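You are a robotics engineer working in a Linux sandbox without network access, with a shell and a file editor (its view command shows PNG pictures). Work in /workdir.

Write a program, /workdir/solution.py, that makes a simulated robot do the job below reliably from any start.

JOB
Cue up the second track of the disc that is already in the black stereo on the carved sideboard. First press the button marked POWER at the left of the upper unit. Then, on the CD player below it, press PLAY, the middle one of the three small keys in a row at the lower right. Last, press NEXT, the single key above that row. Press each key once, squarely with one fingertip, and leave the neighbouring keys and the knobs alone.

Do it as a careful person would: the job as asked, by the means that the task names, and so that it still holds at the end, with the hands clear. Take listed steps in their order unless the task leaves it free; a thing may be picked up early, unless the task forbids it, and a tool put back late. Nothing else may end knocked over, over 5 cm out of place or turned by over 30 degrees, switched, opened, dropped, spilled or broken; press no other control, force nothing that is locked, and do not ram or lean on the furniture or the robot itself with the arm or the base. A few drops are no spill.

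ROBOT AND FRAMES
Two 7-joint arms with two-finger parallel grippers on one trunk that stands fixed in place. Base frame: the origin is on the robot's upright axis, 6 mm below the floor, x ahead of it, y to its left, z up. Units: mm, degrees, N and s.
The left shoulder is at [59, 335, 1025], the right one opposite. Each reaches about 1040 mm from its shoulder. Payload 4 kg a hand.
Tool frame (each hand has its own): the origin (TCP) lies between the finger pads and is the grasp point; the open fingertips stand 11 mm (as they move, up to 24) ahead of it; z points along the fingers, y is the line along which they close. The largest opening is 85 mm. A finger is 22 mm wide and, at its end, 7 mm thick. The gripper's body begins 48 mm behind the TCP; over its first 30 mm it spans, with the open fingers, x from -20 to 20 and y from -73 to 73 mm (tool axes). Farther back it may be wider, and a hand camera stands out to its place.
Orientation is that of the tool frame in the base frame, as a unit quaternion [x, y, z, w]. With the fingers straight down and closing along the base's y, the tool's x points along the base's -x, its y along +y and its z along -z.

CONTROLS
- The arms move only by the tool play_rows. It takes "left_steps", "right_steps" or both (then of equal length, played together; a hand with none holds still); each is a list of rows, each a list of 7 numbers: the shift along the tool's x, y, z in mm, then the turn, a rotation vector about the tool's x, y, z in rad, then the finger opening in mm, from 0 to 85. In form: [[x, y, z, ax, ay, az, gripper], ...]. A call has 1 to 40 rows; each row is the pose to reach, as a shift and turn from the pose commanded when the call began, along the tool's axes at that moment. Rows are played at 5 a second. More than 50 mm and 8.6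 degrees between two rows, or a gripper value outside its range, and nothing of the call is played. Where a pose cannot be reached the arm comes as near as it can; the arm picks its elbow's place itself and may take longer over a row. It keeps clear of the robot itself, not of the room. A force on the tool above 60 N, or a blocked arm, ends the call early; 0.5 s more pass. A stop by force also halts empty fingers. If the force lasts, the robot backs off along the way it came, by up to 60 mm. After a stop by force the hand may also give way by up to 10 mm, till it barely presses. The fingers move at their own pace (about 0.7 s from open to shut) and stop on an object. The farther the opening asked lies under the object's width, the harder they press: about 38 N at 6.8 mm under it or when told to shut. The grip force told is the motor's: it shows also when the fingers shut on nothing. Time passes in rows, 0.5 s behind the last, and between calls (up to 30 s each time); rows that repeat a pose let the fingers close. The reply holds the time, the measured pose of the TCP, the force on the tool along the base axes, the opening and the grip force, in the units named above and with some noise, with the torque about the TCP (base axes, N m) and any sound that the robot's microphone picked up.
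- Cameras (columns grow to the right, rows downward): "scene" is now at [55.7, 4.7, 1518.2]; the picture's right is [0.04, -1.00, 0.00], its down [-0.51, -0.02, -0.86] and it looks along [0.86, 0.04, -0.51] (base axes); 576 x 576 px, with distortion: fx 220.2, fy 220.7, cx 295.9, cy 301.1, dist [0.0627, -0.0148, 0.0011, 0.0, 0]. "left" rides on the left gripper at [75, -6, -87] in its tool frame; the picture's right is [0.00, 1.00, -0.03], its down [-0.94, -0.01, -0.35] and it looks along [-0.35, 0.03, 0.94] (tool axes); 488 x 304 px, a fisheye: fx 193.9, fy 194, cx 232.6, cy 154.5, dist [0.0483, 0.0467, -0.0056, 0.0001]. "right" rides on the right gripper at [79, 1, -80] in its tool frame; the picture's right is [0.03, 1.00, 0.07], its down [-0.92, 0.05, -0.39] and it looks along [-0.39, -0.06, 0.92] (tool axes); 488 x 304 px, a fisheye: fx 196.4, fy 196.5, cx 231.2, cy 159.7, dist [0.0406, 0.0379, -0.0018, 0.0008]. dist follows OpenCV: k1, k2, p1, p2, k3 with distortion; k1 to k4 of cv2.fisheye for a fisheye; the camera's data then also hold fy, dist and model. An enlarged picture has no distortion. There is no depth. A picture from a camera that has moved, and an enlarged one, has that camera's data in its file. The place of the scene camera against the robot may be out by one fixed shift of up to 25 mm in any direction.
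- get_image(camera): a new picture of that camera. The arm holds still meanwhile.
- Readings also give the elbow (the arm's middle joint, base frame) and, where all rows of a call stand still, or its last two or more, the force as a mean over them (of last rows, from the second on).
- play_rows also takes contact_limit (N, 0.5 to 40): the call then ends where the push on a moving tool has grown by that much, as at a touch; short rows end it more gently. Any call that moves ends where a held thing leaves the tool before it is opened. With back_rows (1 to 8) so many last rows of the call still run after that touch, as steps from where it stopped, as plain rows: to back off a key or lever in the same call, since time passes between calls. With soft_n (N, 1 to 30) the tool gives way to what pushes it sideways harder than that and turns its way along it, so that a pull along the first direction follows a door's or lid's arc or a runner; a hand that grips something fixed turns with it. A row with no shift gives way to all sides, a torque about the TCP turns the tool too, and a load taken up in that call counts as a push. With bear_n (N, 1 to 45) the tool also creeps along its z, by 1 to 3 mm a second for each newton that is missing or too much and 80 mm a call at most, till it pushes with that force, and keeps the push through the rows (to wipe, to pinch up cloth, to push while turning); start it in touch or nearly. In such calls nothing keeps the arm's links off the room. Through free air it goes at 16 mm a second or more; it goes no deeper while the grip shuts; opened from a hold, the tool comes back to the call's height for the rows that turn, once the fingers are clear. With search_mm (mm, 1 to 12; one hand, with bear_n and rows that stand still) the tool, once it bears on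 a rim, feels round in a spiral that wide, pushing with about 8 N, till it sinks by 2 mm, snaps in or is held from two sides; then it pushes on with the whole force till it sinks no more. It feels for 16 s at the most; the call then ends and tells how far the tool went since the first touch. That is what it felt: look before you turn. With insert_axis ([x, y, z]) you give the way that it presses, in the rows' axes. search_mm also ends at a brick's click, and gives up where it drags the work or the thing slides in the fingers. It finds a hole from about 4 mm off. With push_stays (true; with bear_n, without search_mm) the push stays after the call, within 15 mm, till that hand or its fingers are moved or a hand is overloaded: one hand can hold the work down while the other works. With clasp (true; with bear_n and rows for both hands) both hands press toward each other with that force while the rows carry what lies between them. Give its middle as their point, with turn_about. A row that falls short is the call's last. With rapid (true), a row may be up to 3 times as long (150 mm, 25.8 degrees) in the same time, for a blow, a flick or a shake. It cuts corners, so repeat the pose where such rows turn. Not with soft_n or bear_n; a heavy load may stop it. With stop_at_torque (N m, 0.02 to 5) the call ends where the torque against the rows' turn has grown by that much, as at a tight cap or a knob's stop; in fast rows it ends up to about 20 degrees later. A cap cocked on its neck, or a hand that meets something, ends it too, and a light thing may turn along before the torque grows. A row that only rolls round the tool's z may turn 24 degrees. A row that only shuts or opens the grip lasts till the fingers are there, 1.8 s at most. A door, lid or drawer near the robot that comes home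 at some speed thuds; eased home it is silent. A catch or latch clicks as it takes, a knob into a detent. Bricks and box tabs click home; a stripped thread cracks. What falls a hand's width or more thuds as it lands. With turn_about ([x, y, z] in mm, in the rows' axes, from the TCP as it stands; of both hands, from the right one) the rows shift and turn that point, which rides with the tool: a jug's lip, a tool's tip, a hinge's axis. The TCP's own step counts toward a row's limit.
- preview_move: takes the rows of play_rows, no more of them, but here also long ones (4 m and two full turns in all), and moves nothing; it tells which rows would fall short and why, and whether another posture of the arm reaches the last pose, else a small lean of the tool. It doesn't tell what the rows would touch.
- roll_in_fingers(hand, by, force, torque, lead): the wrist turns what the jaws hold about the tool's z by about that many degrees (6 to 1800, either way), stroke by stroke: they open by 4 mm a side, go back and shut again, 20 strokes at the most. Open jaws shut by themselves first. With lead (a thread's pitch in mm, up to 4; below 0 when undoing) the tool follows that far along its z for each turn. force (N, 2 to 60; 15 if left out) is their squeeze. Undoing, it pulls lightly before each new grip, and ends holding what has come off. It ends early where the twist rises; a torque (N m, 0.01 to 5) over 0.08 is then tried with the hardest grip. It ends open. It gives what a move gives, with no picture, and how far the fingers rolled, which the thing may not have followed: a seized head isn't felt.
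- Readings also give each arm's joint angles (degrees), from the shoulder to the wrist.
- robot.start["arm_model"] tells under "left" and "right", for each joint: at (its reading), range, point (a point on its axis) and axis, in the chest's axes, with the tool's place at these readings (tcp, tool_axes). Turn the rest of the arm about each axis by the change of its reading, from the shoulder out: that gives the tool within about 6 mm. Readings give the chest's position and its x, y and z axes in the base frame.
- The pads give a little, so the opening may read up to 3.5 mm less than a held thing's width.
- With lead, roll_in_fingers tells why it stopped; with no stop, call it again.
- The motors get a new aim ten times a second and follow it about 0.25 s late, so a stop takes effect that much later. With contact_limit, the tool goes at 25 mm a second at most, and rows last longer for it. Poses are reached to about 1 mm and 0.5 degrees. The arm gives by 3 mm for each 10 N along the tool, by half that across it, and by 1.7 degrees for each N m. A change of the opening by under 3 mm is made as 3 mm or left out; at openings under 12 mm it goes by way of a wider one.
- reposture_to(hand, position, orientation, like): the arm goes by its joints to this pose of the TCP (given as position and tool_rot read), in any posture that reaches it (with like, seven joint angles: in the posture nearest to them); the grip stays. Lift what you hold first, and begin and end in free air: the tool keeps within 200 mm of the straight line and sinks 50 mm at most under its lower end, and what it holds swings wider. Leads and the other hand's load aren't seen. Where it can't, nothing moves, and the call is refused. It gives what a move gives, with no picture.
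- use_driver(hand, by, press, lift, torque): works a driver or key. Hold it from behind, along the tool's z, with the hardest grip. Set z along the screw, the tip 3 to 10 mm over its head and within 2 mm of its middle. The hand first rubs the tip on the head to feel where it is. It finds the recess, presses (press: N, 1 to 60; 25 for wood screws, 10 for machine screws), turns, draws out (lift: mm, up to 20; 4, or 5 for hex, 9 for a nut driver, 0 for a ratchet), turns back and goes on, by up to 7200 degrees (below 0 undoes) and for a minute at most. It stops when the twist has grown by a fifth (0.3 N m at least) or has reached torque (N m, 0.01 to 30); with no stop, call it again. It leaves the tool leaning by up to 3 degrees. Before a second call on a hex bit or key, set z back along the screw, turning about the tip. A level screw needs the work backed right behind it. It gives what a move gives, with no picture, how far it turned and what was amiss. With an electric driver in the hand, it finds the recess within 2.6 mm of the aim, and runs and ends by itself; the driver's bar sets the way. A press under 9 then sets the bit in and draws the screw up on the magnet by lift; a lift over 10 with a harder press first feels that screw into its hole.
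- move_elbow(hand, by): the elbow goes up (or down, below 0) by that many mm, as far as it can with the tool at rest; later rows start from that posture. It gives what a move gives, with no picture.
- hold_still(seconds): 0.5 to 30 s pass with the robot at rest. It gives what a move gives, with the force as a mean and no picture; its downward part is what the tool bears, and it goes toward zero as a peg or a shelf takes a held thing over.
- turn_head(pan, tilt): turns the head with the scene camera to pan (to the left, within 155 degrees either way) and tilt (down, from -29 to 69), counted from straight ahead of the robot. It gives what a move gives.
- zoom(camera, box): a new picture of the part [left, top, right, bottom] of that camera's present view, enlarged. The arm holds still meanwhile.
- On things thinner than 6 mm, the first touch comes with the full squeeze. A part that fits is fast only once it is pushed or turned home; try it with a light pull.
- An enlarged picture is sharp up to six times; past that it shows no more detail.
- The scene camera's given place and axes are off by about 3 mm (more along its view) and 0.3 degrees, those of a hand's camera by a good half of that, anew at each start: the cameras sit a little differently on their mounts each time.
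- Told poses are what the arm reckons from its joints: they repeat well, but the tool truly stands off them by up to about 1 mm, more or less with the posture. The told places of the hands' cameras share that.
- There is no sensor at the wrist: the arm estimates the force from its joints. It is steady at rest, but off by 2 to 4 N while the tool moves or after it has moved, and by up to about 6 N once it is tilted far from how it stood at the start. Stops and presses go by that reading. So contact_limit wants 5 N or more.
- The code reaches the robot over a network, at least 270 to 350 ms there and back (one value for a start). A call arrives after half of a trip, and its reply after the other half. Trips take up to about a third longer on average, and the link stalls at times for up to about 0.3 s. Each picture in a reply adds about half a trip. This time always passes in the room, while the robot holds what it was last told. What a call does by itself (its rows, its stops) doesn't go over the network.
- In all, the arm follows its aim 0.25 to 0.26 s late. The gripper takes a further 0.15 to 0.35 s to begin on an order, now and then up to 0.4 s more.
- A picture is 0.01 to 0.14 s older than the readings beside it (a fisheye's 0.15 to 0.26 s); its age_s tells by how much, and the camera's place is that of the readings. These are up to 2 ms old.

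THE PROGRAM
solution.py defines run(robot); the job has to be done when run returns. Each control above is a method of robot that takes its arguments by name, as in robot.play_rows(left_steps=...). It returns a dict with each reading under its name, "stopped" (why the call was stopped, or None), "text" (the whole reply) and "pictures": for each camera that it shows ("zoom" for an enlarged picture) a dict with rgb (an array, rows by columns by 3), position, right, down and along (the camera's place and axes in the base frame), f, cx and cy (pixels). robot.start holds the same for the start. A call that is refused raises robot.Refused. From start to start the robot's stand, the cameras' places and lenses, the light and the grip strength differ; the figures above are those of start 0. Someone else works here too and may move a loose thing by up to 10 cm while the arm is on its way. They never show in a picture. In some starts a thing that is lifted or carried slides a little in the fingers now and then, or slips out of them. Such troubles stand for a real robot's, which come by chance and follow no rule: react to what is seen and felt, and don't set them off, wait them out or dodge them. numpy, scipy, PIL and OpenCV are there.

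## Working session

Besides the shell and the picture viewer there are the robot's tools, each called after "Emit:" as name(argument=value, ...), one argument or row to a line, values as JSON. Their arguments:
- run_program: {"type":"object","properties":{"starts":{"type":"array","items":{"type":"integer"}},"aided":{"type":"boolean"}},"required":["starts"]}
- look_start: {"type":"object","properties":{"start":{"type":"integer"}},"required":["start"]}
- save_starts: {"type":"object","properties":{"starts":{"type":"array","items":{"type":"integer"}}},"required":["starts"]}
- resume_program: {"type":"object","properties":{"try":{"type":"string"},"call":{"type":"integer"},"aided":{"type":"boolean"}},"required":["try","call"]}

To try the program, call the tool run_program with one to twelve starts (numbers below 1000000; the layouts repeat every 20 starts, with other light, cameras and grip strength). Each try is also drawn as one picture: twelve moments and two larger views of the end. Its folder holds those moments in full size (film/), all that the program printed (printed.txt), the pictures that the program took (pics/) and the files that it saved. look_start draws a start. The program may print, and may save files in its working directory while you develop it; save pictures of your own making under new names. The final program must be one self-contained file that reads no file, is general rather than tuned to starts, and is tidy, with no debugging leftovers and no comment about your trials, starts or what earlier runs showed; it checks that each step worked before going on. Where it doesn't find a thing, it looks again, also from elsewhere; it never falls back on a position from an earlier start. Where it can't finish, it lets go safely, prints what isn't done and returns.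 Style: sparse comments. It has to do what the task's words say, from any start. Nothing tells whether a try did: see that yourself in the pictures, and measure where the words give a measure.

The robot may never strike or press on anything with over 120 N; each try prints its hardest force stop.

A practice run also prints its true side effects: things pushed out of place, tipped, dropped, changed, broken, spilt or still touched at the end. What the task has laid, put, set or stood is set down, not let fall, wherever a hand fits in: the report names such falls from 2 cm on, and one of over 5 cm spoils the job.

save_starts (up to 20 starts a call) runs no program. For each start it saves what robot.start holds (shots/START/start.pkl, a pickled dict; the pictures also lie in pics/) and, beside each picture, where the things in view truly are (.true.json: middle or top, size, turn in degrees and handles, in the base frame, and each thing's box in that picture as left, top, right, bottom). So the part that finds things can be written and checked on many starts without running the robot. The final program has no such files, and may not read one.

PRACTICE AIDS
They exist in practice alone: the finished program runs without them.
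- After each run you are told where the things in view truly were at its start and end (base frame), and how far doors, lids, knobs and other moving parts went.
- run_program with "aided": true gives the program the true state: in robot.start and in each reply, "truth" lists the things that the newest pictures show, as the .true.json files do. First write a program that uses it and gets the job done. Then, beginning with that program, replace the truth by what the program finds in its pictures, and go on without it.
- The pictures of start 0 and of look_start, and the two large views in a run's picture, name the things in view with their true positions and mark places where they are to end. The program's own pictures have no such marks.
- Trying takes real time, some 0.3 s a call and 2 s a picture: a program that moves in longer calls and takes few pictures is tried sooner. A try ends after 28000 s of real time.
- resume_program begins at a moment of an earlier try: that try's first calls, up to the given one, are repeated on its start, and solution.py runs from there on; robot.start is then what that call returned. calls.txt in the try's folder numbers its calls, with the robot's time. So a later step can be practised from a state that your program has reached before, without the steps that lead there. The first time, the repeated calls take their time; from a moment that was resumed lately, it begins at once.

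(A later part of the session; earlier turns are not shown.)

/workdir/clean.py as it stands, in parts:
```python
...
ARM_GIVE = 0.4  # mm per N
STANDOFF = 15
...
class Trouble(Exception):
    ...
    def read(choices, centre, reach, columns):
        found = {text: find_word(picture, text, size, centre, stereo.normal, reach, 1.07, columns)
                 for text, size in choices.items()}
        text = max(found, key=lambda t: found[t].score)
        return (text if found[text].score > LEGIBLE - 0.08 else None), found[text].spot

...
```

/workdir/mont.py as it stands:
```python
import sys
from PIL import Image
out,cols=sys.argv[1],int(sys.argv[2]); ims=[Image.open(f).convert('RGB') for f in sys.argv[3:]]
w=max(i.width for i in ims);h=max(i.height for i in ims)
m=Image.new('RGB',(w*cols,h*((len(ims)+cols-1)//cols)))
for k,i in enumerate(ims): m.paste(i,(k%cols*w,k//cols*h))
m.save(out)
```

```bash
cd /workdir && cat clean.py && diff clean.py solution.py && echo same
```

```text
"""Cue up the second track: POWER on the receiver, then PLAY and NEXT on the CD player."""
from collections import namedtuple
from functools import lru_cache

import cv2
import numpy as np
from scipy.spatial.transform import Rotation

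UP = np.array([0.0, 0.0, 1.0])

# Nominal width and height of the lettering, mm.
LABELS = {"POWER": (28.5, 5.4), "EJECT": (25, 5.8), "PLAY": (25, 7.1), "STOP": (25, 6.8), "NEXT": (25, 6.8)}
MODES = {"STOP": (85, 23), "PLAY": (80, 22)}
TRACKS = dict.fromkeys(("01", "02", "03"), (34, 22))
LEGIBLE = 0.74

# Key, hand, display before and after. Each arm reaches across, where it has room to point level.
STEPS = (("POWER", "right", None, "STOP"),
         ("PLAY", "left", "STOP", "PLAY 01"),
         ("NEXT", "left", "PLAY 01", "PLAY 02"))
PRESS_FORCES = (7, 14, 25, 40)
ARM_GIVE = 0.4  # mm per N
STANDOFF = 15

OPENING = 85.0
FINGER_THICKNESS = 7.0
TIP_AHEAD = 11.0
# Leaning the open hand up a little keeps its upper finger off the panel.
LEAN = np.radians(4)
REST_JOINTS = [0, -4, 0, 79, 0, 106, 90]
# Fingertip places for the hand camera's looks at a key: back, toward the arm's own side, up, wrist roll.
VIEWPOINTS = ((110, 40, 10, 0), (60, 75, 0, 0), (65, -40, 10, 80), (55, 0, 0, 0),
              (70, 70, 35, 0), (70, 0, 10, 50), (70, -10, 35, 0), (70, 40, -15, 0))

Match = namedtuple("Match", "score eye ray spot normal")
Stereo = namedtuple("Stereo", "keys display normal")


class Trouble(Exception):
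    pass


def unit(v):
    return v / np.linalg.norm(v)


def heading(degrees):
    return np.array([np.cos(np.radians(degrees)), np.sin(np.radians(degrees)), 0.0])


def frame(x, z):
    return Rotation.from_matrix(np.column_stack([x, np.cross(z, x), z]))


def camera_axes(picture):
    return np.array([picture["right"], picture["down"], picture["along"]])


def best(matches):
    return max(matches, key=lambda match: match.score)


@lru_cache(maxsize=None)
def template(word, size, columns):
    """The word in bold capitals, with zero mean and unit norm."""
    canvas = np.zeros((120, 700), np.uint8)
    cv2.putText(canvas, word, (20, 90), cv2.FONT_HERSHEY_DUPLEX, 2.4, 255, 8)
    if word.endswith("1"):  # the display's 1 has a foot
        x, y, w, h = cv2.boundingRect(canvas)
        canvas[y + h - 9:y + h, x + w - 25:x + w + 13] = 255
    x, y, w, h = cv2.boundingRect(canvas)
    rows = columns * size[1] / size[0]
    ink = cv2.resize(canvas[y:y + h, x:x + w], (8 * columns, 2 * round(4 * rows)))
    height, width = int(rows + 0.16 * columns) | 1, int(1.1 * columns) | 1
    ink = np.pad(ink, [[(8 * height - ink.shape[0]) // 2], [4 * (width - columns)]])
    ink = cv2.resize(ink.astype(np.float32), (width, height), interpolation=cv2.INTER_AREA)
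    ink = cv2.GaussianBlur(ink, (0, 0), 0.85)
    return unit(ink - ink.mean())


def peak_offset(before, peak, after):
    bend = before - 2 * peak + after
    return float(np.clip(0.5 * (before - after) / bend, -0.5, 0.5)) if bend < 0 else 0.0


def find_word(picture, word, size, centre, normal, reach, spread, columns=60):
    """Best place for a word on the upright plane through centre, within reach (across, up).

    It may look up to spread times larger or smaller; that sets the spot's distance along its ray.
    """
    pattern = template(word, size, columns)
    window = pattern.shape[::-1]
    eye = np.asarray(picture["position"], float)
    lens = np.array([[picture["f"], 0, picture["cx"]], [0, picture["f"], picture["cy"]], [0, 0, 1]])
    right = np.cross(normal, UP)
    blur = 0.4 * size[0] / columns * picture["f"] / np.linalg.norm(centre - eye)
    grey = cv2.GaussianBlur(picture["rgb"].astype(np.float32).mean(axis=2), (0, 0), blur)

    def at_scale(scale):
        pitch = scale * size[0] / columns
        nx, ny = (int(r / pitch + w / 2) + 2 for r, w in zip(reach, window))
        to_ray = np.column_stack([pitch * right, -pitch * UP, centre - eye + pitch * (ny * UP - nx * right)])
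        flat = cv2.warpPerspective(grey, lens @ camera_axes(picture) @ to_ray, (2 * nx + 1, 2 * ny + 1),
                                   flags=cv2.INTER_LINEAR | cv2.WARP_INVERSE_MAP)
        variance = np.maximum(cv2.blur(flat * flat, window) - cv2.blur(flat, window) ** 2, 9)
        scores = cv2.filter2D(flat, -1, pattern) / np.sqrt(variance * pattern.size)
        mx, my = window[0] // 2, window[1] // 2
        _, score, _, (u, v) = cv2.minMaxLoc(scores[my:-my, mx:-mx])
        u, v = u + mx, v + my
        ray = to_ray @ [u + peak_offset(*scores[v, u - 1:u + 2]), v + peak_offset(*scores[v - 1:v + 2, u]), 1]
        return Match(score, eye, unit(ray), eye + ray / scale, normal)

    count = int(np.ceil(np.log(spread) / np.log(1.07)))
    coarse = {scale: at_scale(scale) for scale in 1.07 ** np.arange(-count, count + 1)}
    scale = max(coarse, key=lambda s: coarse[s].score)
    return best([coarse[scale]] + [at_scale(scale * k) for k in (0.973, 0.987, 1.014, 1.028)])


def find_label(picture, word, *search, **options):
    return find_word(picture, word, LABELS[word], *search, **options)


def reads_otherwise(picture, word, match):
    """Whether another label fits the matched place better."""
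    return any(find_label(picture, other, match.spot, match.normal, (4, 3), 1.07).score > match.score
               for other in LABELS if other != word)


def triangulate(sightings):
    """Where the rays of (match, tool rotation) pairs meet, or None if they are too alike or disagree.

    The camera's error on its mount, which turns with the wrist, is fitted along with the point.
    """
    rays = np.array([match.ray for match, _ in sightings])
    if len(rays) < 2 or (rays @ rays.T).min() > np.cos(np.radians(16)):
        return None
    rows, targets = [], []
    for match, rotation in sightings:
        across = np.eye(3) - np.outer(match.ray, match.ray)
        rows.append(np.hstack([across, -across @ rotation.as_matrix()]))
        targets.append(across @ match.eye)
    small_error = 0.15 * np.eye(6)[3:]
    fit = np.linalg.lstsq(np.vstack(rows + [small_error]), np.hstack(targets + [np.zeros(3)]), rcond=None)[0]
    misses = [np.linalg.norm(row @ fit - target) for row, target in zip(rows, targets)]
    if max(misses) < 2 and np.linalg.norm(fit[:3] - sightings[-1][0].spot) < 25:
        return fit[:3]
    if len(sightings) > 3:
        return triangulate([s for s, miss in zip(sightings, misses) if miss < max(misses)])
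    return None


def look(robot, camera):
    return robot.get_image(camera=camera)["pictures"][camera]


def zoom_on(robot, camera, view, point, half_angle):
    """An enlarged picture of the part of the view round a point, moved inside the view's borders."""
    x, y, z = camera_axes(view) @ (point - view["position"])
    radius = max(np.hypot(x, y), 1e-6)
    off_axis = np.arctan2(radius, z) if view.get("model") == "fisheye" else radius / max(z, 1e-6)
    off_axis *= 1 + view.get("dist", [0])[0] * off_axis ** 2
    middle = np.array([view["cx"], view["cy"]]) + view["f"] * off_axis * np.array([x, y]) / radius
    half = int(view["f"] * half_angle)
    height, width = view["rgb"].shape[:2]
    u, v = (int(c) for c in np.clip(middle, half, [width - half, height - half]))
    return robot.zoom(camera=camera, box=[u - half, v - half, u + half, v + half])["pictures"]["zoom"]


def inspect_stereo(robot, view, guess, normals):
    """Confirm a supposed NEXT key by the row of keys under it and by POWER to its upper left."""
    picture = zoom_on(robot, "scene", view, guess.spot - 25 * UP, 0.17)
    top = best(find_label(picture, "NEXT", guess.spot, n, (70, 70), 1.25) for n in normals)
    if top.score < LEGIBLE:
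        return None
    left = np.cross(UP, top.normal)
    play = find_label(picture, "PLAY", top.spot - 55 * UP, top.normal, (20, 35), 1.1)
    eject = find_label(picture, "EJECT", play.spot + 55 * left, top.normal, (30, 25), 1.1)
    stop = find_label(picture, "STOP", play.spot - 55 * left, top.normal, (30, 25), 1.1)
    if min(play.score, eject.score, stop.score) < LEGIBLE - 0.08:
        return None

    # The row is level, so its end keys give the direction of the front.
    left = unit(eject.ray / -eject.ray[2] - stop.ray / -stop.ray[2])
    normal = np.cross(left, UP)
    keys = {word: find_label(picture, word, match.spot, normal, (10, 10), 1.05).spot
            for word, match in (("PLAY", play), ("NEXT", top))}

    upper_left = keys["NEXT"] + 280 * left + 110 * UP
    picture = zoom_on(robot, "scene", view, upper_left, 0.18)
    power = find_label(picture, "POWER", upper_left, normal, (120, 120), 1.15)
    if power.score < LEGIBLE:
        return None
    keys["POWER"] = power.spot
    display = power.spot + 0.55 * ((keys["NEXT"] - power.spot) @ left) * left + 45 * UP
    return Stereo(keys, display, normal)


def survey(robot):
    """Scan the room piece by piece with the head camera for the stereo's keys."""
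    pieces = sorted(((u, v) for v in (0, 1, -1) for u in (0, 1, -1)), key=np.linalg.norm)
    for pan, tilt in ((0, 40), (-15, 30), (15, 48), (-50, 35), (50, 35)):
        robot.turn_head(pan=pan, tilt=tilt)
        view = look(robot, "scene")
        normals = [heading(pan / 2 + turn) for turn in range(-18, 19, 6)]
        for u, v in pieces:
            ray = np.array([0.4 * u, 0.3 * v, 1]) @ camera_axes(view)
            aim = view["position"] + 580 * ray / (ray @ heading(pan))
            picture = zoom_on(robot, "scene", view, aim, 0.3)
            guess = best(find_label(picture, "NEXT", aim, n, (280, 330), 1.3, columns=32) for n in normals)
            if guess.score > LEGIBLE - 0.05:
                stereo = inspect_stereo(robot, view, guess, normals)
                if stereo:
                    return stereo
    raise Trouble("the stereo's keys were not found")


def read_display(robot, stereo):
    """What the receiver's display says, or None if it is dark or hidden."""
    picture = zoom_on(robot, "scene", look(robot, "scene"), stereo.display, 0.2)

    def read(choices, centre, reach, columns):
        found = {text: find_word(picture, text, size, centre, stereo.normal, reach, 1.07, columns)
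                 for text, size in choices.items()}
        text = max(found, key=lambda t: found[t].score)
        return (text if found[text].score > LEGIBLE - 0.08 else None), found[text].spot

    mode, spot = read(MODES, stereo.display, (70, 30), 60)
    if mode != "PLAY":
        return mode
    track, _ = read(TRACKS, spot + 68 * np.cross(stereo.normal, UP), (10, 4), 30)
    return track and f"{mode} {track}"


class Arm:
    """One open hand, placed by the tip of its lower finger."""

    def __init__(self, robot, hand):
        self.robot, self.hand = robot, hand
        self.side = 1 if hand == "left" else -1
        self.tip = np.array([0, self.side * (OPENING + FINGER_THICKNESS) / 2, TIP_AHEAD])
        self.rest = np.array([330.0, 330.0 * self.side, 1220.0]), frame(heading(-90 * self.side), -UP)
        self.facing = None
        self.note(robot.start)

    def note(self, reply):
        self.position = np.array(reply[self.hand + "_position"], float)
        self.rotation = Rotation.from_quat(reply[self.hand + "_tool_rot"])
        return reply

    def play(self, poses, **options):
        to_tool = self.rotation.inv()
        rows = [np.r_[to_tool.apply(p - self.position), (to_tool * r).as_rotvec(), OPENING].tolist()
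                for p, r in poses]
        return self.note(self.robot.play_rows(**{self.hand + "_steps": rows}, **options))

    def move(self, position, rotation, **options):
        """Go in a straight line, easing in and out."""
        shift = position - self.position
        turn = (self.rotation.inv() * rotation).as_rotvec()
        count = min(40, 2 + int(max(np.linalg.norm(shift) / 24, np.linalg.norm(turn) / np.radians(4.5))))
        shares = (1 - np.cos(np.linspace(0, np.pi, count + 1)[1:])) / 2
        reply = self.play([(self.position + s * shift, self.rotation * Rotation.from_rotvec(s * turn))
                           for s in shares], **options)
        if reply["stopped"]:
            raise Trouble(f"the {self.hand} arm was stopped: {reply['stopped']}")

    def make_ready(self):
        """Take the elbow-up rest posture beside the head camera's view."""
        position, rotation = self.rest
        order = dict(hand=self.hand, position=position.tolist(), orientation=rotation.as_quat().tolist(),
                     like=REST_JOINTS)
        try:
            self.note(self.robot.reposture_to(**order))
        except self.robot.Refused:
            self.move(position, self.rotation)
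            self.note(self.robot.reposture_to(**order))
        if np.linalg.norm(self.position - position) > 30:
            raise Trouble(f"the {self.hand} arm did not reach its rest pose")

    def withdraw(self):
        if self.facing is not None:
            self.move(self.position - 30 * self.facing, self.rotation)
            self.move(*self.rest)
            self.facing = None

    def pointing(self, tip, normal, roll=0):
        """The tool pose that holds the fingertip there, square to the panel; roll lifts the camera."""
        left = np.cross(UP, normal)
        to_camera = -self.side * left * np.cos(np.radians(roll)) + UP * np.sin(np.radians(roll))
        rotation = Rotation.from_rotvec(-LEAN * left) * frame(to_camera, normal)
        return tip - rotation.apply(self.tip), rotation

    def locate(self, word, guess, normal):
        """The middle of a key's face, from its label as the hand camera sees it from several places."""
        self.facing = normal
        aside = self.side * np.cross(UP, normal)
        sightings, key = [], None
        for back, across, up, roll in VIEWPOINTS:
            if not sightings:
                back, roll = VIEWPOINTS[0][0], 0
            self.move(*self.pointing(guess - back * normal + across * aside + up * UP, normal, roll))
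            half_angle, reach, spread = (0.3, 25, 1.2) if sightings else (0.45, 80, 1.5)
            picture = zoom_on(self.robot, self.hand, look(self.robot, self.hand), guess, half_angle)
            match = find_label(picture, word, guess, normal, (reach, reach), spread)
            if match.score < LEGIBLE or reads_otherwise(picture, word, match):
                continue
            sightings.append((match, self.rotation))
            key = triangulate(sightings)
            if key is not None and len(sightings) >= 4:
                break
            guess = match.spot if key is None else key
        if key is None:
            raise Trouble(f"the hand camera did not make out {word}")
        return key

    def line_up(self, key, normal):
        self.move(*self.pointing(key - 40 * normal, normal))
        near = key - STANDOFF * normal
        for _ in range(4):
            self.move(*self.pointing(near, normal), contact_limit=10)
            error = np.linalg.norm(np.cross(self.position + self.rotation.apply(self.tip) - near, normal))
            if error < 0.8:
                return
        if error > 2.5:
            raise Trouble("the fingertip could not be lined up with the key")

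    def press(self, key, normal, force):
        """One slow stroke to the key's stop and straight back out; tells whether it clicked."""
        depths = np.linspace(1 - STANDOFF, 12 + ARM_GIVE * force, 32)
        poses = [self.pointing(key + depth * normal, normal) for depth in (*depths, depths[-1] - 1)]
        stroke = self.play(poses, contact_limit=force, back_rows=1)
        self.move(self.position - 50 * normal, self.rotation)
        return "click" in str(stroke.get("heard"))


class Job:
    def __init__(self, robot):
        self.robot = robot
        self.arms = {hand: Arm(robot, hand) for hand in ("left", "right")}
        self.stereo = None
        self.to_press = [step[0] for step in STEPS]

    def clear(self, but=None):
        for arm in self.arms.values():
            if arm is not but:
                arm.withdraw()

    def reach(self, arm, word):
        """Bring the fingertip in front of a key; if that fails, survey anew and try again."""
        for tries_left in (2, 1, 0):
            try:
                key = arm.locate(word, self.stereo.keys[word], self.stereo.normal)
                arm.line_up(key, self.stereo.normal)
                return key
            except Trouble:
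                if not tries_left:
                    raise
                arm.withdraw()
                arm.make_ready()
                self.stereo = survey(self.robot)

    def work_key(self, word, hand, before, after):
        arm = self.arms[hand]
        self.clear(but=arm)
        for force in PRESS_FORCES:
            key = self.reach(arm, word)
            clicked = arm.press(key, self.stereo.normal, force)
            shown = read_display(self.robot, self.stereo)
            if shown != after:
                arm.withdraw()
                shown = read_display(self.robot, self.stereo)
            print(f"{word}: {'click' if clicked else 'no click'}, display {shown or 'unreadable'}")
            if shown == after or (clicked and shown is None):
                return
            # A key is pressed again only where it has plainly not taken.
            if clicked or shown != before:
                raise Trouble(f"the display does not show {after} after {word}")
        raise Trouble(f"{word} did not respond")

    def cue(self):
        for arm in self.arms.values():
            arm.make_ready()
        self.stereo = survey(self.robot)
        for step in STEPS:
            self.work_key(*step)
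            self.to_press.pop(0)


def run(robot):
    job = Job(robot)
    try:
        job.cue()
        print("The second track is cued.")
    except (Trouble, robot.Refused) as why:
        print(f"Not done: {', '.join(job.to_press)} ({why})")
    try:
        job.clear()
    except (Trouble, robot.Refused) as why:
        print(f"Not done: drawing the hands back ({why})")
same
```

```bash
cd /workdir && python3 - <<'E'
s=open('clean.py').read()
s=s.replace("np.linspace(1 - STANDOFF, 12 + ARM_GIVE * force, 32)","np.linspace(1 - STANDOFF, 15 + ARM_GIVE * force, 36)")
s=s.replace("{shown or 'unreadable'}","{shown or 'dark or hidden'}")
open('clean.py','w').write(s)
E
cp clean.py solution.py && python3 -c "import ast;ast.parse(open('/workdir/solution.py').read())" && grep -n "linspace(1 - STANDOFF\|dark or hidden" solution.py
```

```text
218:    """What the receiver's display says, or None if it is dark or hidden."""
329:        depths = np.linspace(1 - STANDOFF, 15 + ARM_GIVE * force, 36)
372:            print(f"{word}: {'click' if clicked else 'no click'}, display {shown or 'dark or hidden'}")
```

Emit:
run_program(
  starts=[100,101,102,103,104,105,106,107,108,109],
)

```text
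start 100: the program ran to its end; ended at 138 s after 66 calls; force stops 0; side effects: none; picture: runs/010_start100/film.png
truly, at the start (base frame, mm): receiver power button middle [614.0, 144.0, 1156.0], slid to -0.0 (shut 0.0, open 4.0); play button middle [596.0, -147.0, 991.0], slid to -0.0 (shut 0.0, open 4.0); next track button middle [596.0, -147.0, 1046.0], slid to -0.0 (shut 0.0, open 4.0); volume knob middle [610.0, -186.0, 1186.0], turned to 0.0 degrees (shut 0.0, open 210.0); tuning knob middle [609.0, -61.0, 1143.0], turned to 0.0 degrees (shut 0.0, open 210.0); source knob middle [608.0, 39.0, 1143.0], turned to 0.0 degrees (shut 0.0, open 60.0); stop button middle [596.0, -197.0, 991.0], slid to -0.0 (shut 0.0, open 4.0); eject button middle [595.0, -97.0, 991.0], slid to -0.0 (shut 0.0, open 4.0)
truly, at the end (base frame, mm): receiver power button middle [614.0, 144.0, 1156.0], slid to -0.0 (shut 0.0, open 4.0); play button middle [596.0, -147.0, 991.0], slid to -0.0 (shut 0.0, open 4.0); next track button middle [596.0, -147.0, 1046.0], slid to -0.0 (shut 0.0, open 4.0); volume knob middle [610.0, -186.0, 1186.0], turned to 0.0 degrees (shut 0.0, open 210.0); stop button middle [596.0, -197.0, 991.0], slid to -0.0 (shut 0.0, open 4.0); tuning knob middle [609.0, -61.0, 1143.0], turned to 0.0 degrees (shut 0.0, open 210.0); source knob middle [608.0, 39.0, 1143.0], turned to 0.0 degrees (shut 0.0, open 60.0); eject button middle [595.0, -97.0, 991.0], slid to -0.0 (shut 0.0, open 4.0)
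truly, parts that move: receiver power button slides from 0 (shut) to 4 (open) mm: -0 at the start, -0 to 2.2 on the way, -0 at the end; play button slides from 0 (shut) to 4 (open) mm: -0 at the start, -0 to 2.6 on the way, -0 at the end; next track button slides from 0 (shut) to 4 (open) mm: -0 at the start, -0 to 3.3 on the way, -0 at the end; volume knob turns from 0 (shut) to 210 (open) degrees: 0 at the start, 0 to 0 on the way, 0 at the end; tuning knob turns from 0 (shut) to 210 (open) degrees: 0 at the start, 0 to 0 on the way, 0 at the end; source knob turns from 0 (shut) to 60 (open) degrees: 0 at the start, 0 to 0 on the way, 0 at the end; stop button slides from 0 (shut) to 4 (open) mm: -0 at the start, -0 to -0 on the way, -0 at the end; eject button slides from 0 (shut) to 4 (open) mm: -0 at the start, -0 to -0 on the way, -0 at the end
POWER: click, display STOP
PLAY: click, display PLAY 01
NEXT: click, display PLAY 02
The second track is cued.

start 101: the program ran to its end; ended at 140 s after 67 calls; force stops 0; side effects: none; picture: runs/010_start101/film.png
truly, at the start (base frame, mm): receiver power button middle [708.0, 94.0, 1159.0], slid to -0.0 (shut 0.0, open 4.0); play button middle [655.0, -192.0, 994.0], slid to -0.0 (shut 0.0, open 4.0); next track button middle [655.0, -192.0, 1049.0], slid to -0.0 (shut 0.0, open 4.0); volume knob middle [664.0, -234.0, 1189.0], turned to 0.0 degrees (shut 0.0, open 210.0); tuning knob middle [679.0, -109.0, 1146.0], turned to 0.0 degrees (shut 0.0, open 210.0); source knob middle [690.0, -10.0, 1146.0], turned to 0.0 degrees (shut 0.0, open 60.0); stop button middle [649.0, -242.0, 994.0], slid to -0.0 (shut 0.0, open 4.0); eject button middle [661.0, -143.0, 994.0], slid to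 -0.0 (shut 0.0, open 4.0)
truly, at the end (base frame, mm): receiver power button middle [708.0, 94.0, 1159.0], slid to -0.0 (shut 0.0, open 4.0); play button middle [655.0, -192.0, 994.0], slid to -0.0 (shut 0.0, open 4.0); next track button middle [655.0, -192.0, 1049.0], slid to -0.0 (shut 0.0, open 4.0); volume knob middle [664.0, -234.0, 1189.0], turned to 0.0 degrees (shut 0.0, open 210.0); stop button middle [649.0, -242.0, 994.0], slid to -0.0 (shut 0.0, open 4.0); tuning knob middle [679.0, -109.0, 1146.0], turned to 0.0 degrees (shut 0.0, open 210.0); eject button middle [661.0, -143.0, 994.0], slid to -0.0 (shut 0.0, open 4.0)
truly, parts that move: receiver power button slides from 0 (shut) to 4 (open) mm: -0 at the start, -0 to 2 on the way, -0 at the end; play button slides from 0 (shut) to 4 (open) mm: -0 at the start, -0 to 3 on the way, -0 at the end; next track button slides from 0 (shut) to 4 (open) mm: -0 at the start, -0 to 2.7 on the way, -0 at the end; volume knob turns from 0 (shut) to 210 (open) degrees: 0 at the start, 0 to 0 on the way, 0 at the end; tuning knob turns from 0 (shut) to 210 (open) degrees: 0 at the start, 0 to 0 on the way, 0 at the end; source knob turns from 0 (shut) to 60 (open) degrees: 0 at the start, 0 to 0 on the way, 0 at the end; stop button slides from 0 (shut) to 4 (open) mm: -0 at the start, -0 to -0 on the way, -0 at the end; eject button slides from 0 (shut) to 4 (open) mm: -0 at the start, -0 to -0 on the way, -0 at the end
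POWER: click, display STOP
PLAY: click, display PLAY 01
NEXT: click, display PLAY 02
The second track is cued.

start 102: the program ran to its end; ended at 139 s after 65 calls; force stops 0; side effects: none; picture: runs/010_start102/film.png
truly, at the start (base frame, mm): receiver power button middle [619.0, 114.0, 1152.0], slid to -0.0 (shut 0.0, open 4.0); play button middle [579.0, -174.0, 987.0], slid to -0.0 (shut 0.0, open 4.0); next track button middle [579.0, -174.0, 1042.0], slid to -0.0 (shut 0.0, open 4.0); volume knob middle [591.0, -215.0, 1182.0], turned to 0.0 degrees (shut 0.0, open 210.0); tuning knob middle [599.0, -90.0, 1139.0], turned to 0.0 degrees (shut 0.0, open 210.0); source knob middle [606.0, 10.0, 1139.0], turned to 0.0 degrees (shut 0.0, open 60.0); stop button middle [576.0, -224.0, 987.0], slid to -0.0 (shut 0.0, open 4.0); eject button middle [583.0, -124.0, 987.0], slid to -0.0 (shut 0.0, open 4.0)
truly, at the end (base frame, mm): receiver power button middle [619.0, 114.0, 1152.0], slid to -0.0 (shut 0.0, open 4.0); play button middle [579.0, -174.0, 987.0], slid to -0.0 (shut 0.0, open 4.0); next track button middle [579.0, -174.0, 1042.0], slid to -0.0 (shut 0.0, open 4.0); volume knob middle [591.0, -215.0, 1182.0], turned to 0.0 degrees (shut 0.0, open 210.0); stop button middle [576.0, -224.0, 987.0], slid to -0.0 (shut 0.0, open 4.0); tuning knob middle [599.0, -90.0, 1139.0], turned to 0.0 degrees (shut 0.0, open 210.0); eject button middle [583.0, -124.0, 987.0], slid to -0.0 (shut 0.0, open 4.0); source knob middle [606.0, 10.0, 1139.0], turned to 0.0 degrees (shut 0.0, open 60.0)
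truly, parts that move: receiver power button slides from 0 (shut) to 4 (open) mm: -0 at the start, -0 to 2.9 on the way, -0 at the end; play button slides from 0 (shut) to 4 (open) mm: -0 at the start, -0 to 2.5 on the way, -0 at the end; next track button slides from 0 (shut) to 4 (open) mm: -0 at the start, -0 to 3.2 on the way, -0 at the end; volume knob turns from 0 (shut) to 210 (open) degrees: 0 at the start, 0 to 0 on the way, 0 at the end; tuning knob turns from 0 (shut) to 210 (open) degrees: 0 at the start, 0 to 0 on the way, 0 at the end; source knob turns from 0 (shut) to 60 (open) degrees: 0 at the start, 0 to 0 on the way, 0 at the end; stop button slides from 0 (shut) to 4 (open) mm: -0 at the start, -0 to -0 on the way, -0 at the end; eject button slides from 0 (shut) to 4 (open) mm: -0 at the start, -0 to -0 on the way, -0 at the end
POWER: click, display STOP
PLAY: click, display PLAY 01
NEXT: click, display PLAY 02
The second track is cued.

start 103: the program ran to its end; ended at 143 s after 65 calls; force stops 0; side effects: none; picture: runs/010_start103/film.png
truly, at the start (base frame, mm): receiver power button middle [607.0, 141.0, 1155.0], slid to -0.0 (shut 0.0, open 4.0); play button middle [584.0, -149.0, 990.0], slid to -0.0 (shut 0.0, open 4.0); next track button middle [584.0, -149.0, 1045.0], slid to -0.0 (shut 0.0, open 4.0); volume knob middle [597.0, -189.0, 1185.0], turned to 0.0 degrees (shut 0.0, open 210.0); tuning knob middle [598.0, -64.0, 1142.0], turned to 0.0 degrees (shut 0.0, open 210.0); stop button middle [583.0, -199.0, 990.0], slid to -0.0 (shut 0.0, open 4.0); source knob middle [599.0, 36.0, 1142.0], turned to 0.0 degrees (shut 0.0, open 60.0); eject button middle [584.0, -99.0, 990.0], slid to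 -0.0 (shut 0.0, open 4.0)
truly, at the end (base frame, mm): receiver power button middle [607.0, 141.0, 1155.0], slid to -0.0 (shut 0.0, open 4.0); play button middle [584.0, -149.0, 990.0], slid to -0.0 (shut 0.0, open 4.0); next track button middle [584.0, -149.0, 1045.0], slid to -0.0 (shut 0.0, open 4.0); volume knob middle [597.0, -189.0, 1185.0], turned to 0.0 degrees (shut 0.0, open 210.0); stop button middle [583.0, -199.0, 990.0], slid to -0.0 (shut 0.0, open 4.0); tuning knob middle [598.0, -64.0, 1142.0], turned to 0.0 degrees (shut 0.0, open 210.0); source knob middle [599.0, 36.0, 1142.0], turned to 0.0 degrees (shut 0.0, open 60.0); eject button middle [584.0, -99.0, 990.0], slid to -0.0 (shut 0.0, open 4.0)
truly, parts that move: receiver power button slides from 0 (shut) to 4 (open) mm: -0 at the start, -0 to 3 on the way, -0 at the end; play button slides from 0 (shut) to 4 (open) mm: -0 at the start, -0 to 3.6 on the way, -0 at the end; next track button slides from 0 (shut) to 4 (open) mm: -0 at the start, -0 to 2.2 on the way, -0 at the end; volume knob turns from 0 (shut) to 210 (open) degrees: 0 at the start, 0 to 0 on the way, 0 at the end; tuning knob turns from 0 (shut) to 210 (open) degrees: 0 at the start, 0 to 0 on the way, 0 at the end; stop button slides from 0 (shut) to 4 (open) mm: -0 at the start, -0 to -0 on the way, -0 at the end; source knob turns from 0 (shut) to 60 (open) degrees: 0 at the start, 0 to 0 on the way, 0 at the end; eject button slides from 0 (shut) to 4 (open) mm: -0 at the start, -0 to -0 on the way, -0 at the end
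POWER: click, display STOP
PLAY: click, display PLAY 01
NEXT: click, display PLAY 02
The second track is cued.

start 104: the program ran to its end; ended at 152 s after 68 calls; force stops 0; side effects: none; picture: runs/010_start104/film.png
truly, at the start (base frame, mm): receiver power button middle [616.0, 70.0, 1159.0], slid to -0.0 (shut 0.0, open 4.0); play button middle [580.0, -218.0, 994.0], slid to -0.0 (shut 0.0, open 4.0); next track button middle [580.0, -218.0, 1049.0], slid to -0.0 (shut 0.0, open 4.0); volume knob middle [591.0, -259.0, 1189.0], turned to 0.0 degrees (shut 0.0, open 210.0); tuning knob middle [598.0, -134.0, 1146.0], turned to 0.0 degrees (shut 0.0, open 210.0); source knob middle [604.0, -34.0, 1146.0], turned to 0.0 degrees (shut 0.0, open 60.0); stop button middle [577.0, -268.0, 994.0], slid to -0.0 (shut 0.0, open 4.0); eject button middle [582.0, -168.0, 994.0], slid to -0.0 (shut 0.0, open 4.0)
truly, at the end (base frame, mm): receiver power button middle [616.0, 70.0, 1159.0], slid to -0.0 (shut 0.0, open 4.0); play button middle [580.0, -218.0, 994.0], slid to -0.0 (shut 0.0, open 4.0); next track button middle [580.0, -218.0, 1049.0], slid to -0.0 (shut 0.0, open 4.0); volume knob middle [591.0, -259.0, 1189.0], turned to 0.0 degrees (shut 0.0, open 210.0); stop button middle [577.0, -268.0, 994.0], slid to -0.0 (shut 0.0, open 4.0); tuning knob middle [598.0, -134.0, 1146.0], turned to 0.0 degrees (shut 0.0, open 210.0); eject button middle [582.0, -168.0, 994.0], slid to -0.0 (shut 0.0, open 4.0); source knob middle [604.0, -34.0, 1146.0], turned to 0.0 degrees (shut 0.0, open 60.0)
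truly, parts that move: receiver power button slides from 0 (shut) to 4 (open) mm: -0 at the start, -0 to 2 on the way, -0 at the end; play button slides from 0 (shut) to 4 (open) mm: -0 at the start, -0 to 2.3 on the way, -0 at the end; next track button slides from 0 (shut) to 4 (open) mm: -0 at the start, -0 to 3.8 on the way, -0 at the end; volume knob turns from 0 (shut) to 210 (open) degrees: 0 at the start, 0 to 0 on the way, 0 at the end; tuning knob turns from 0 (shut) to 210 (open) degrees: 0 at the start, 0 to 0 on the way, 0 at the end; source knob turns from 0 (shut) to 60 (open) degrees: 0 at the start, 0 to 0 on the way, 0 at the end; stop button slides from 0 (shut) to 4 (open) mm: -0 at the start, -0 to -0 on the way, -0 at the end; eject button slides from 0 (shut) to 4 (open) mm: -0 at the start, -0 to -0 on the way, -0 at the end
POWER: click, display STOP
PLAY: click, display PLAY 01
NEXT: click, display PLAY 02
The second track is cued.

start 105: the program ran to its end; ended at 140 s after 66 calls; force stops 0; side effects: none; picture: runs/010_start105/film.png
truly, at the start (base frame, mm): receiver power button middle [611.0, 227.0, 1143.0], slid to -0.0 (shut 0.0, open 4.0); play button middle [625.0, -64.0, 978.0], slid to -0.0 (shut 0.0, open 4.0); next track button middle [625.0, -64.0, 1033.0], slid to -0.0 (shut 0.0, open 4.0); volume knob middle [644.0, -102.0, 1173.0], turned to 0.0 degrees (shut 0.0, open 210.0); tuning knob middle [629.0, 22.0, 1130.0], turned to 0.0 degrees (shut 0.0, open 210.0); stop button middle [631.0, -113.0, 978.0], slid to -0.0 (shut 0.0, open 4.0); source knob middle [617.0, 122.0, 1130.0], turned to 0.0 degrees (shut 0.0, open 60.0); eject button middle [619.0, -14.0, 978.0], slid to -0.0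 (shut 0.0, open 4.0)
truly, at the end (base frame, mm): receiver power button middle [611.0, 227.0, 1143.0], slid to -0.0 (shut 0.0, open 4.0); play button middle [625.0, -64.0, 978.0], slid to -0.0 (shut 0.0, open 4.0); next track button middle [625.0, -64.0, 1033.0], slid to -0.0 (shut 0.0, open 4.0); source knob middle [617.0, 122.0, 1130.0], turned to 0.0 degrees (shut 0.0, open 60.0); volume knob middle [644.0, -102.0, 1173.0], turned to 0.0 degrees (shut 0.0, open 210.0); tuning knob middle [629.0, 22.0, 1130.0], turned to 0.0 degrees (shut 0.0, open 210.0); stop button middle [631.0, -113.0, 978.0], slid to -0.0 (shut 0.0, open 4.0)
truly, parts that move: receiver power button slides from 0 (shut) to 4 (open) mm: -0 at the start, -0 to 2.6 on the way, -0 at the end; play button slides from 0 (shut) to 4 (open) mm: -0 at the start, -0 to 3.2 on the way, -0 at the end; next track button slides from 0 (shut) to 4 (open) mm: -0 at the start, -0 to 2.3 on the way, -0 at the end; volume knob turns from 0 (shut) to 210 (open) degrees: 0 at the start, 0 to 0 on the way, 0 at the end; tuning knob turns from 0 (shut) to 210 (open) degrees: 0 at the start, 0 to 0 on the way, 0 at the end; stop button slides from 0 (shut) to 4 (open) mm: -0 at the start, -0 to -0 on the way, -0 at the end; source knob turns from 0 (shut) to 60 (open) degrees: 0 at the start, 0 to 0 on the way, 0 at the end; eject button slides from 0 (shut) to 4 (open) mm: -0 at the start, -0 to -0 on the way, -0 at the end
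POWER: click, display STOP
PLAY: click, display PLAY 01
NEXT: click, display PLAY 02
The second track is cued.

start 106: the program ran to its end; ended at 135 s after 67 calls; force stops 0; side effects: none; picture: runs/010_start106/film.png
truly, at the start (base frame, mm): receiver power button middle [683.0, 195.0, 1147.0], slid to -0.0 (shut 0.0, open 4.0); play button middle [675.0, -95.0, 982.0], slid to -0.0 (shut 0.0, open 4.0); next track button middle [675.0, -95.0, 1037.0], slid to -0.0 (shut 0.0, open 4.0); volume knob middle [691.0, -135.0, 1177.0], turned to 0.0 degrees (shut 0.0, open 210.0); source knob middle [681.0, 90.0, 1134.0], turned to 0.0 degrees (shut 0.0, open 60.0); tuning knob middle [685.0, -10.0, 1134.0], turned to 0.0 degrees (shut 0.0, open 210.0); stop button middle [678.0, -145.0, 982.0], slid to -0.0 (shut 0.0, open 4.0); eject button middle [673.0, -45.0, 982.0], slid to -0.0 (shut 0.0, open 4.0)
truly, at the end (base frame, mm): receiver power button middle [683.0, 195.0, 1147.0], slid to -0.0 (shut 0.0, open 4.0); play button middle [675.0, -95.0, 982.0], slid to -0.0 (shut 0.0, open 4.0); next track button middle [675.0, -95.0, 1037.0], slid to -0.0 (shut 0.0, open 4.0); volume knob middle [691.0, -135.0, 1177.0], turned to 0.0 degrees (shut 0.0, open 210.0); source knob middle [681.0, 90.0, 1134.0], turned to 0.0 degrees (shut 0.0, open 60.0)
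truly, parts that move: receiver power button slides from 0 (shut) to 4 (open) mm: -0 at the start, -0 to 3.1 on the way, -0 at the end; play button slides from 0 (shut) to 4 (open) mm: -0 at the start, -0 to 3.4 on the way, -0 at the end; next track button slides from 0 (shut) to 4 (open) mm: -0 at the start, -0 to 3.2 on the way, -0 at the end; volume knob turns from 0 (shut) to 210 (open) degrees: 0 at the start, 0 to 0 on the way, 0 at the end; source knob turns from 0 (shut) to 60 (open) degrees: 0 at the start, 0 to 0 on the way, 0 at the end; tuning knob turns from 0 (shut) to 210 (open) degrees: 0 at the start, 0 to 0 on the way, 0 at the end; stop button slides from 0 (shut) to 4 (open) mm: -0 at the start, -0 to -0 on the way, -0 at the end; eject button slides from 0 (shut) to 4 (open) mm: -0 at the start, -0 to -0 on the way, -0 at the end
POWER: click, display STOP
PLAY: click, display PLAY 01
NEXT: click, display PLAY 02
The second track is cued.

start 107: the program ran to its end; ended at 139 s after 67 calls; force stops 0; side effects: none; picture: runs/010_start107/film.png
truly, at the start (base frame, mm): receiver power button middle [647.0, 163.0, 1144.0], slid to -0.0 (shut 0.0, open 4.0); play button middle [643.0, -127.0, 979.0], slid to -0.0 (shut 0.0, open 4.0); next track button middle [643.0, -127.0, 1034.0], slid to -0.0 (shut 0.0, open 4.0); volume knob middle [659.0, -166.0, 1174.0], turned to 0.0 degrees (shut 0.0, open 210.0); tuning knob middle [652.0, -42.0, 1131.0], turned to 0.0 degrees (shut 0.0, open 210.0); source knob middle [646.0, 58.0, 1131.0], turned to 0.0 degrees (shut 0.0, open 60.0); stop button middle [645.0, -177.0, 979.0], slid to -0.0 (shut 0.0, open 4.0); eject button middle [640.0, -77.0, 979.0], slid to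 -0.0 (shut 0.0, open 4.0)
truly, at the end (base frame, mm): receiver power button middle [647.0, 163.0, 1144.0], slid to -0.0 (shut 0.0, open 4.0); play button middle [643.0, -127.0, 979.0], slid to -0.0 (shut 0.0, open 4.0); next track button middle [643.0, -127.0, 1034.0], slid to -0.0 (shut 0.0, open 4.0); volume knob middle [659.0, -166.0, 1174.0], turned to 0.0 degrees (shut 0.0, open 210.0); stop button middle [645.0, -177.0, 979.0], slid to -0.0 (shut 0.0, open 4.0); source knob middle [646.0, 58.0, 1131.0], turned to 0.0 degrees (shut 0.0, open 60.0); tuning knob middle [652.0, -42.0, 1131.0], turned to 0.0 degrees (shut 0.0, open 210.0)
truly, parts that move: receiver power button slides from 0 (shut) to 4 (open) mm: -0 at the start, -0 to 3.1 on the way, -0 at the end; play button slides from 0 (shut) to 4 (open) mm: -0 at the start, -0 to 3.1 on the way, -0 at the end; next track button slides from 0 (shut) to 4 (open) mm: -0 at the start, -0 to 2.5 on the way, -0 at the end; volume knob turns from 0 (shut) to 210 (open) degrees: 0 at the start, 0 to 0 on the way, 0 at the end; tuning knob turns from 0 (shut) to 210 (open) degrees: 0 at the start, 0 to 0 on the way, 0 at the end; source knob turns from 0 (shut) to 60 (open) degrees: 0 at the start, 0 to 0 on the way, 0 at the end; stop button slides from 0 (shut) to 4 (open) mm: -0 at the start, -0 to -0 on the way, -0 at the end; eject button slides from 0 (shut) to 4 (open) mm: -0 at the start, -0 to -0 on the way, -0 at the end
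POWER: click, display STOP
PLAY: click, display PLAY 01
NEXT: click, display PLAY 02
The second track is cued.

start 108: the program ran to its end; ended at 135 s after 65 calls; force stops 0; side effects: none; picture: runs/010_start108/film.png
truly, at the start (base frame, mm): receiver power button middle [686.0, 103.0, 1148.0], slid to -0.0 (shut 0.0, open 4.0); play button middle [660.0, -187.0, 982.0], slid to -0.0 (shut 0.0, open 4.0); next track button middle [660.0, -187.0, 1038.0], slid to -0.0 (shut 0.0, open 4.0); volume knob middle [673.0, -227.0, 1178.0], turned to 0.0 degrees (shut 0.0, open 210.0); tuning knob middle [676.0, -102.0, 1134.0], turned to 0.0 degrees (shut 0.0, open 210.0); source knob middle [678.0, -2.0, 1134.0], turned to 0.0 degrees (shut 0.0, open 60.0); eject button middle [661.0, -137.0, 982.0], slid to -0.0 (shut 0.0, open 4.0); stop button middle [659.0, -237.0, 982.0], slid to -0.0 (shut 0.0, open 4.0)
truly, at the end (base frame, mm): receiver power button middle [686.0, 103.0, 1148.0], slid to -0.0 (shut 0.0, open 4.0); play button middle [660.0, -187.0, 982.0], slid to -0.0 (shut 0.0, open 4.0); next track button middle [660.0, -187.0, 1038.0], slid to -0.0 (shut 0.0, open 4.0); volume knob middle [673.0, -227.0, 1178.0], turned to 0.0 degrees (shut 0.0, open 210.0); stop button middle [659.0, -237.0, 982.0], slid to -0.0 (shut 0.0, open 4.0); tuning knob middle [676.0, -102.0, 1134.0], turned to 0.0 degrees (shut 0.0, open 210.0)
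truly, parts that move: receiver power button slides from 0 (shut) to 4 (open) mm: -0 at the start, -0 to 3.1 on the way, -0 at the end; play button slides from 0 (shut) to 4 (open) mm: -0 at the start, -0 to 3.6 on the way, -0 at the end; next track button slides from 0 (shut) to 4 (open) mm: -0 at the start, -0 to 3.1 on the way, -0 at the end; volume knob turns from 0 (shut) to 210 (open) degrees: 0 at the start, 0 to 0 on the way, 0 at the end; tuning knob turns from 0 (shut) to 210 (open) degrees: 0 at the start, 0 to 0 on the way, 0 at the end; source knob turns from 0 (shut) to 60 (open) degrees: 0 at the start, 0 to 0 on the way, 0 at the end; eject button slides from 0 (shut) to 4 (open) mm: -0 at the start, -0 to -0 on the way, -0 at the end; stop button slides from 0 (shut) to 4 (open) mm: -0 at the start, -0 to -0 on the way, -0 at the end
POWER: click, display STOP
PLAY: click, display PLAY 01
NEXT: click, display PLAY 02
The second track is cued.

start 109: the program ran to its end; ended at 139 s after 67 calls; force stops 0; side effects: none; picture: runs/010_start109/film.png
truly, at the start (base frame, mm): receiver power button middle [631.0, 84.0, 1150.0], slid to -0.0 (shut 0.0, open 4.0); play button middle [607.0, -205.0, 985.0], slid to -0.0 (shut 0.0, open 4.0); next track button middle [607.0, -205.0, 1040.0], slid to -0.0 (shut 0.0, open 4.0); volume knob middle [620.0, -246.0, 1180.0], turned to 0.0 degrees (shut 0.0, open 210.0); tuning knob middle [622.0, -121.0, 1138.0], turned to 0.0 degrees (shut 0.0, open 210.0); source knob middle [623.0, -21.0, 1138.0], turned to 0.0 degrees (shut 0.0, open 60.0); stop button middle [606.0, -255.0, 985.0], slid to -0.0 (shut 0.0, open 4.0); eject button middle [608.0, -155.0, 985.0], slid to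 -0.0 (shut 0.0, open 4.0)
truly, at the end (base frame, mm): receiver power button middle [631.0, 84.0, 1150.0], slid to -0.0 (shut 0.0, open 4.0); play button middle [607.0, -205.0, 985.0], slid to -0.0 (shut 0.0, open 4.0); next track button middle [607.0, -205.0, 1040.0], slid to -0.0 (shut 0.0, open 4.0); volume knob middle [620.0, -246.0, 1180.0], turned to 0.0 degrees (shut 0.0, open 210.0); tuning knob middle [622.0, -121.0, 1138.0], turned to 0.0 degrees (shut 0.0, open 210.0); stop button middle [606.0, -255.0, 985.0], slid to -0.0 (shut 0.0, open 4.0); eject button middle [608.0, -155.0, 985.0], slid to -0.0 (shut 0.0, open 4.0); source knob middle [623.0, -21.0, 1138.0], turned to 0.0 degrees (shut 0.0, open 60.0)
truly, parts that move: receiver power button slides from 0 (shut) to 4 (open) mm: -0 at the start, -0 to 2.7 on the way, -0 at the end; play button slides from 0 (shut) to 4 (open) mm: -0 at the start, -0 to 2.7 on the way, -0 at the end; next track button slides from 0 (shut) to 4 (open) mm: -0 at the start, -0 to 2.1 on the way, -0 at the end; volume knob turns from 0 (shut) to 210 (open) degrees: 0 at the start, 0 to 0 on the way, 0 at the end; tuning knob turns from 0 (shut) to 210 (open) degrees: 0 at the start, 0 to 0 on the way, 0 at the end; source knob turns from 0 (shut) to 60 (open) degrees: 0 at the start, 0 to 0 on the way, 0 at the end; stop button slides from 0 (shut) to 4 (open) mm: -0 at the start, -0 to -0 on the way, -0 at the end; eject button slides from 0 (shut) to 4 (open) mm: -0 at the start, -0 to -0 on the way, -0 at the end
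POWER: click, display STOP
PLAY: click, display PLAY 01
NEXT: click, display PLAY 02
The second track is cued.
```

```bash
cd /workdir && ls runs/010_start100 runs/010_start100/film && L=""; for s in $(seq 100 109); do L="$L $(ls runs/010_start$s/pics/*_zoom.png | tail -1)"; done; python3 mont.py m_disp10.png 5 $L; python3 -c "
from PIL import Image; print(Image.open('/workdir/m_disp10.png').size)"
```

```text
runs/010_start100:
calls.txt
film
film.png
pics
printed.txt
solution.py

runs/010_start100/film:
00_0s.png
01_18s.png
02_24s.png
03_39s.png
04_56s.png
05_65s.png
06_81s.png
07_97s.png
08_104s.png
09_116s.png
10_130s.png
11_138s.png
(2880, 1152)
```

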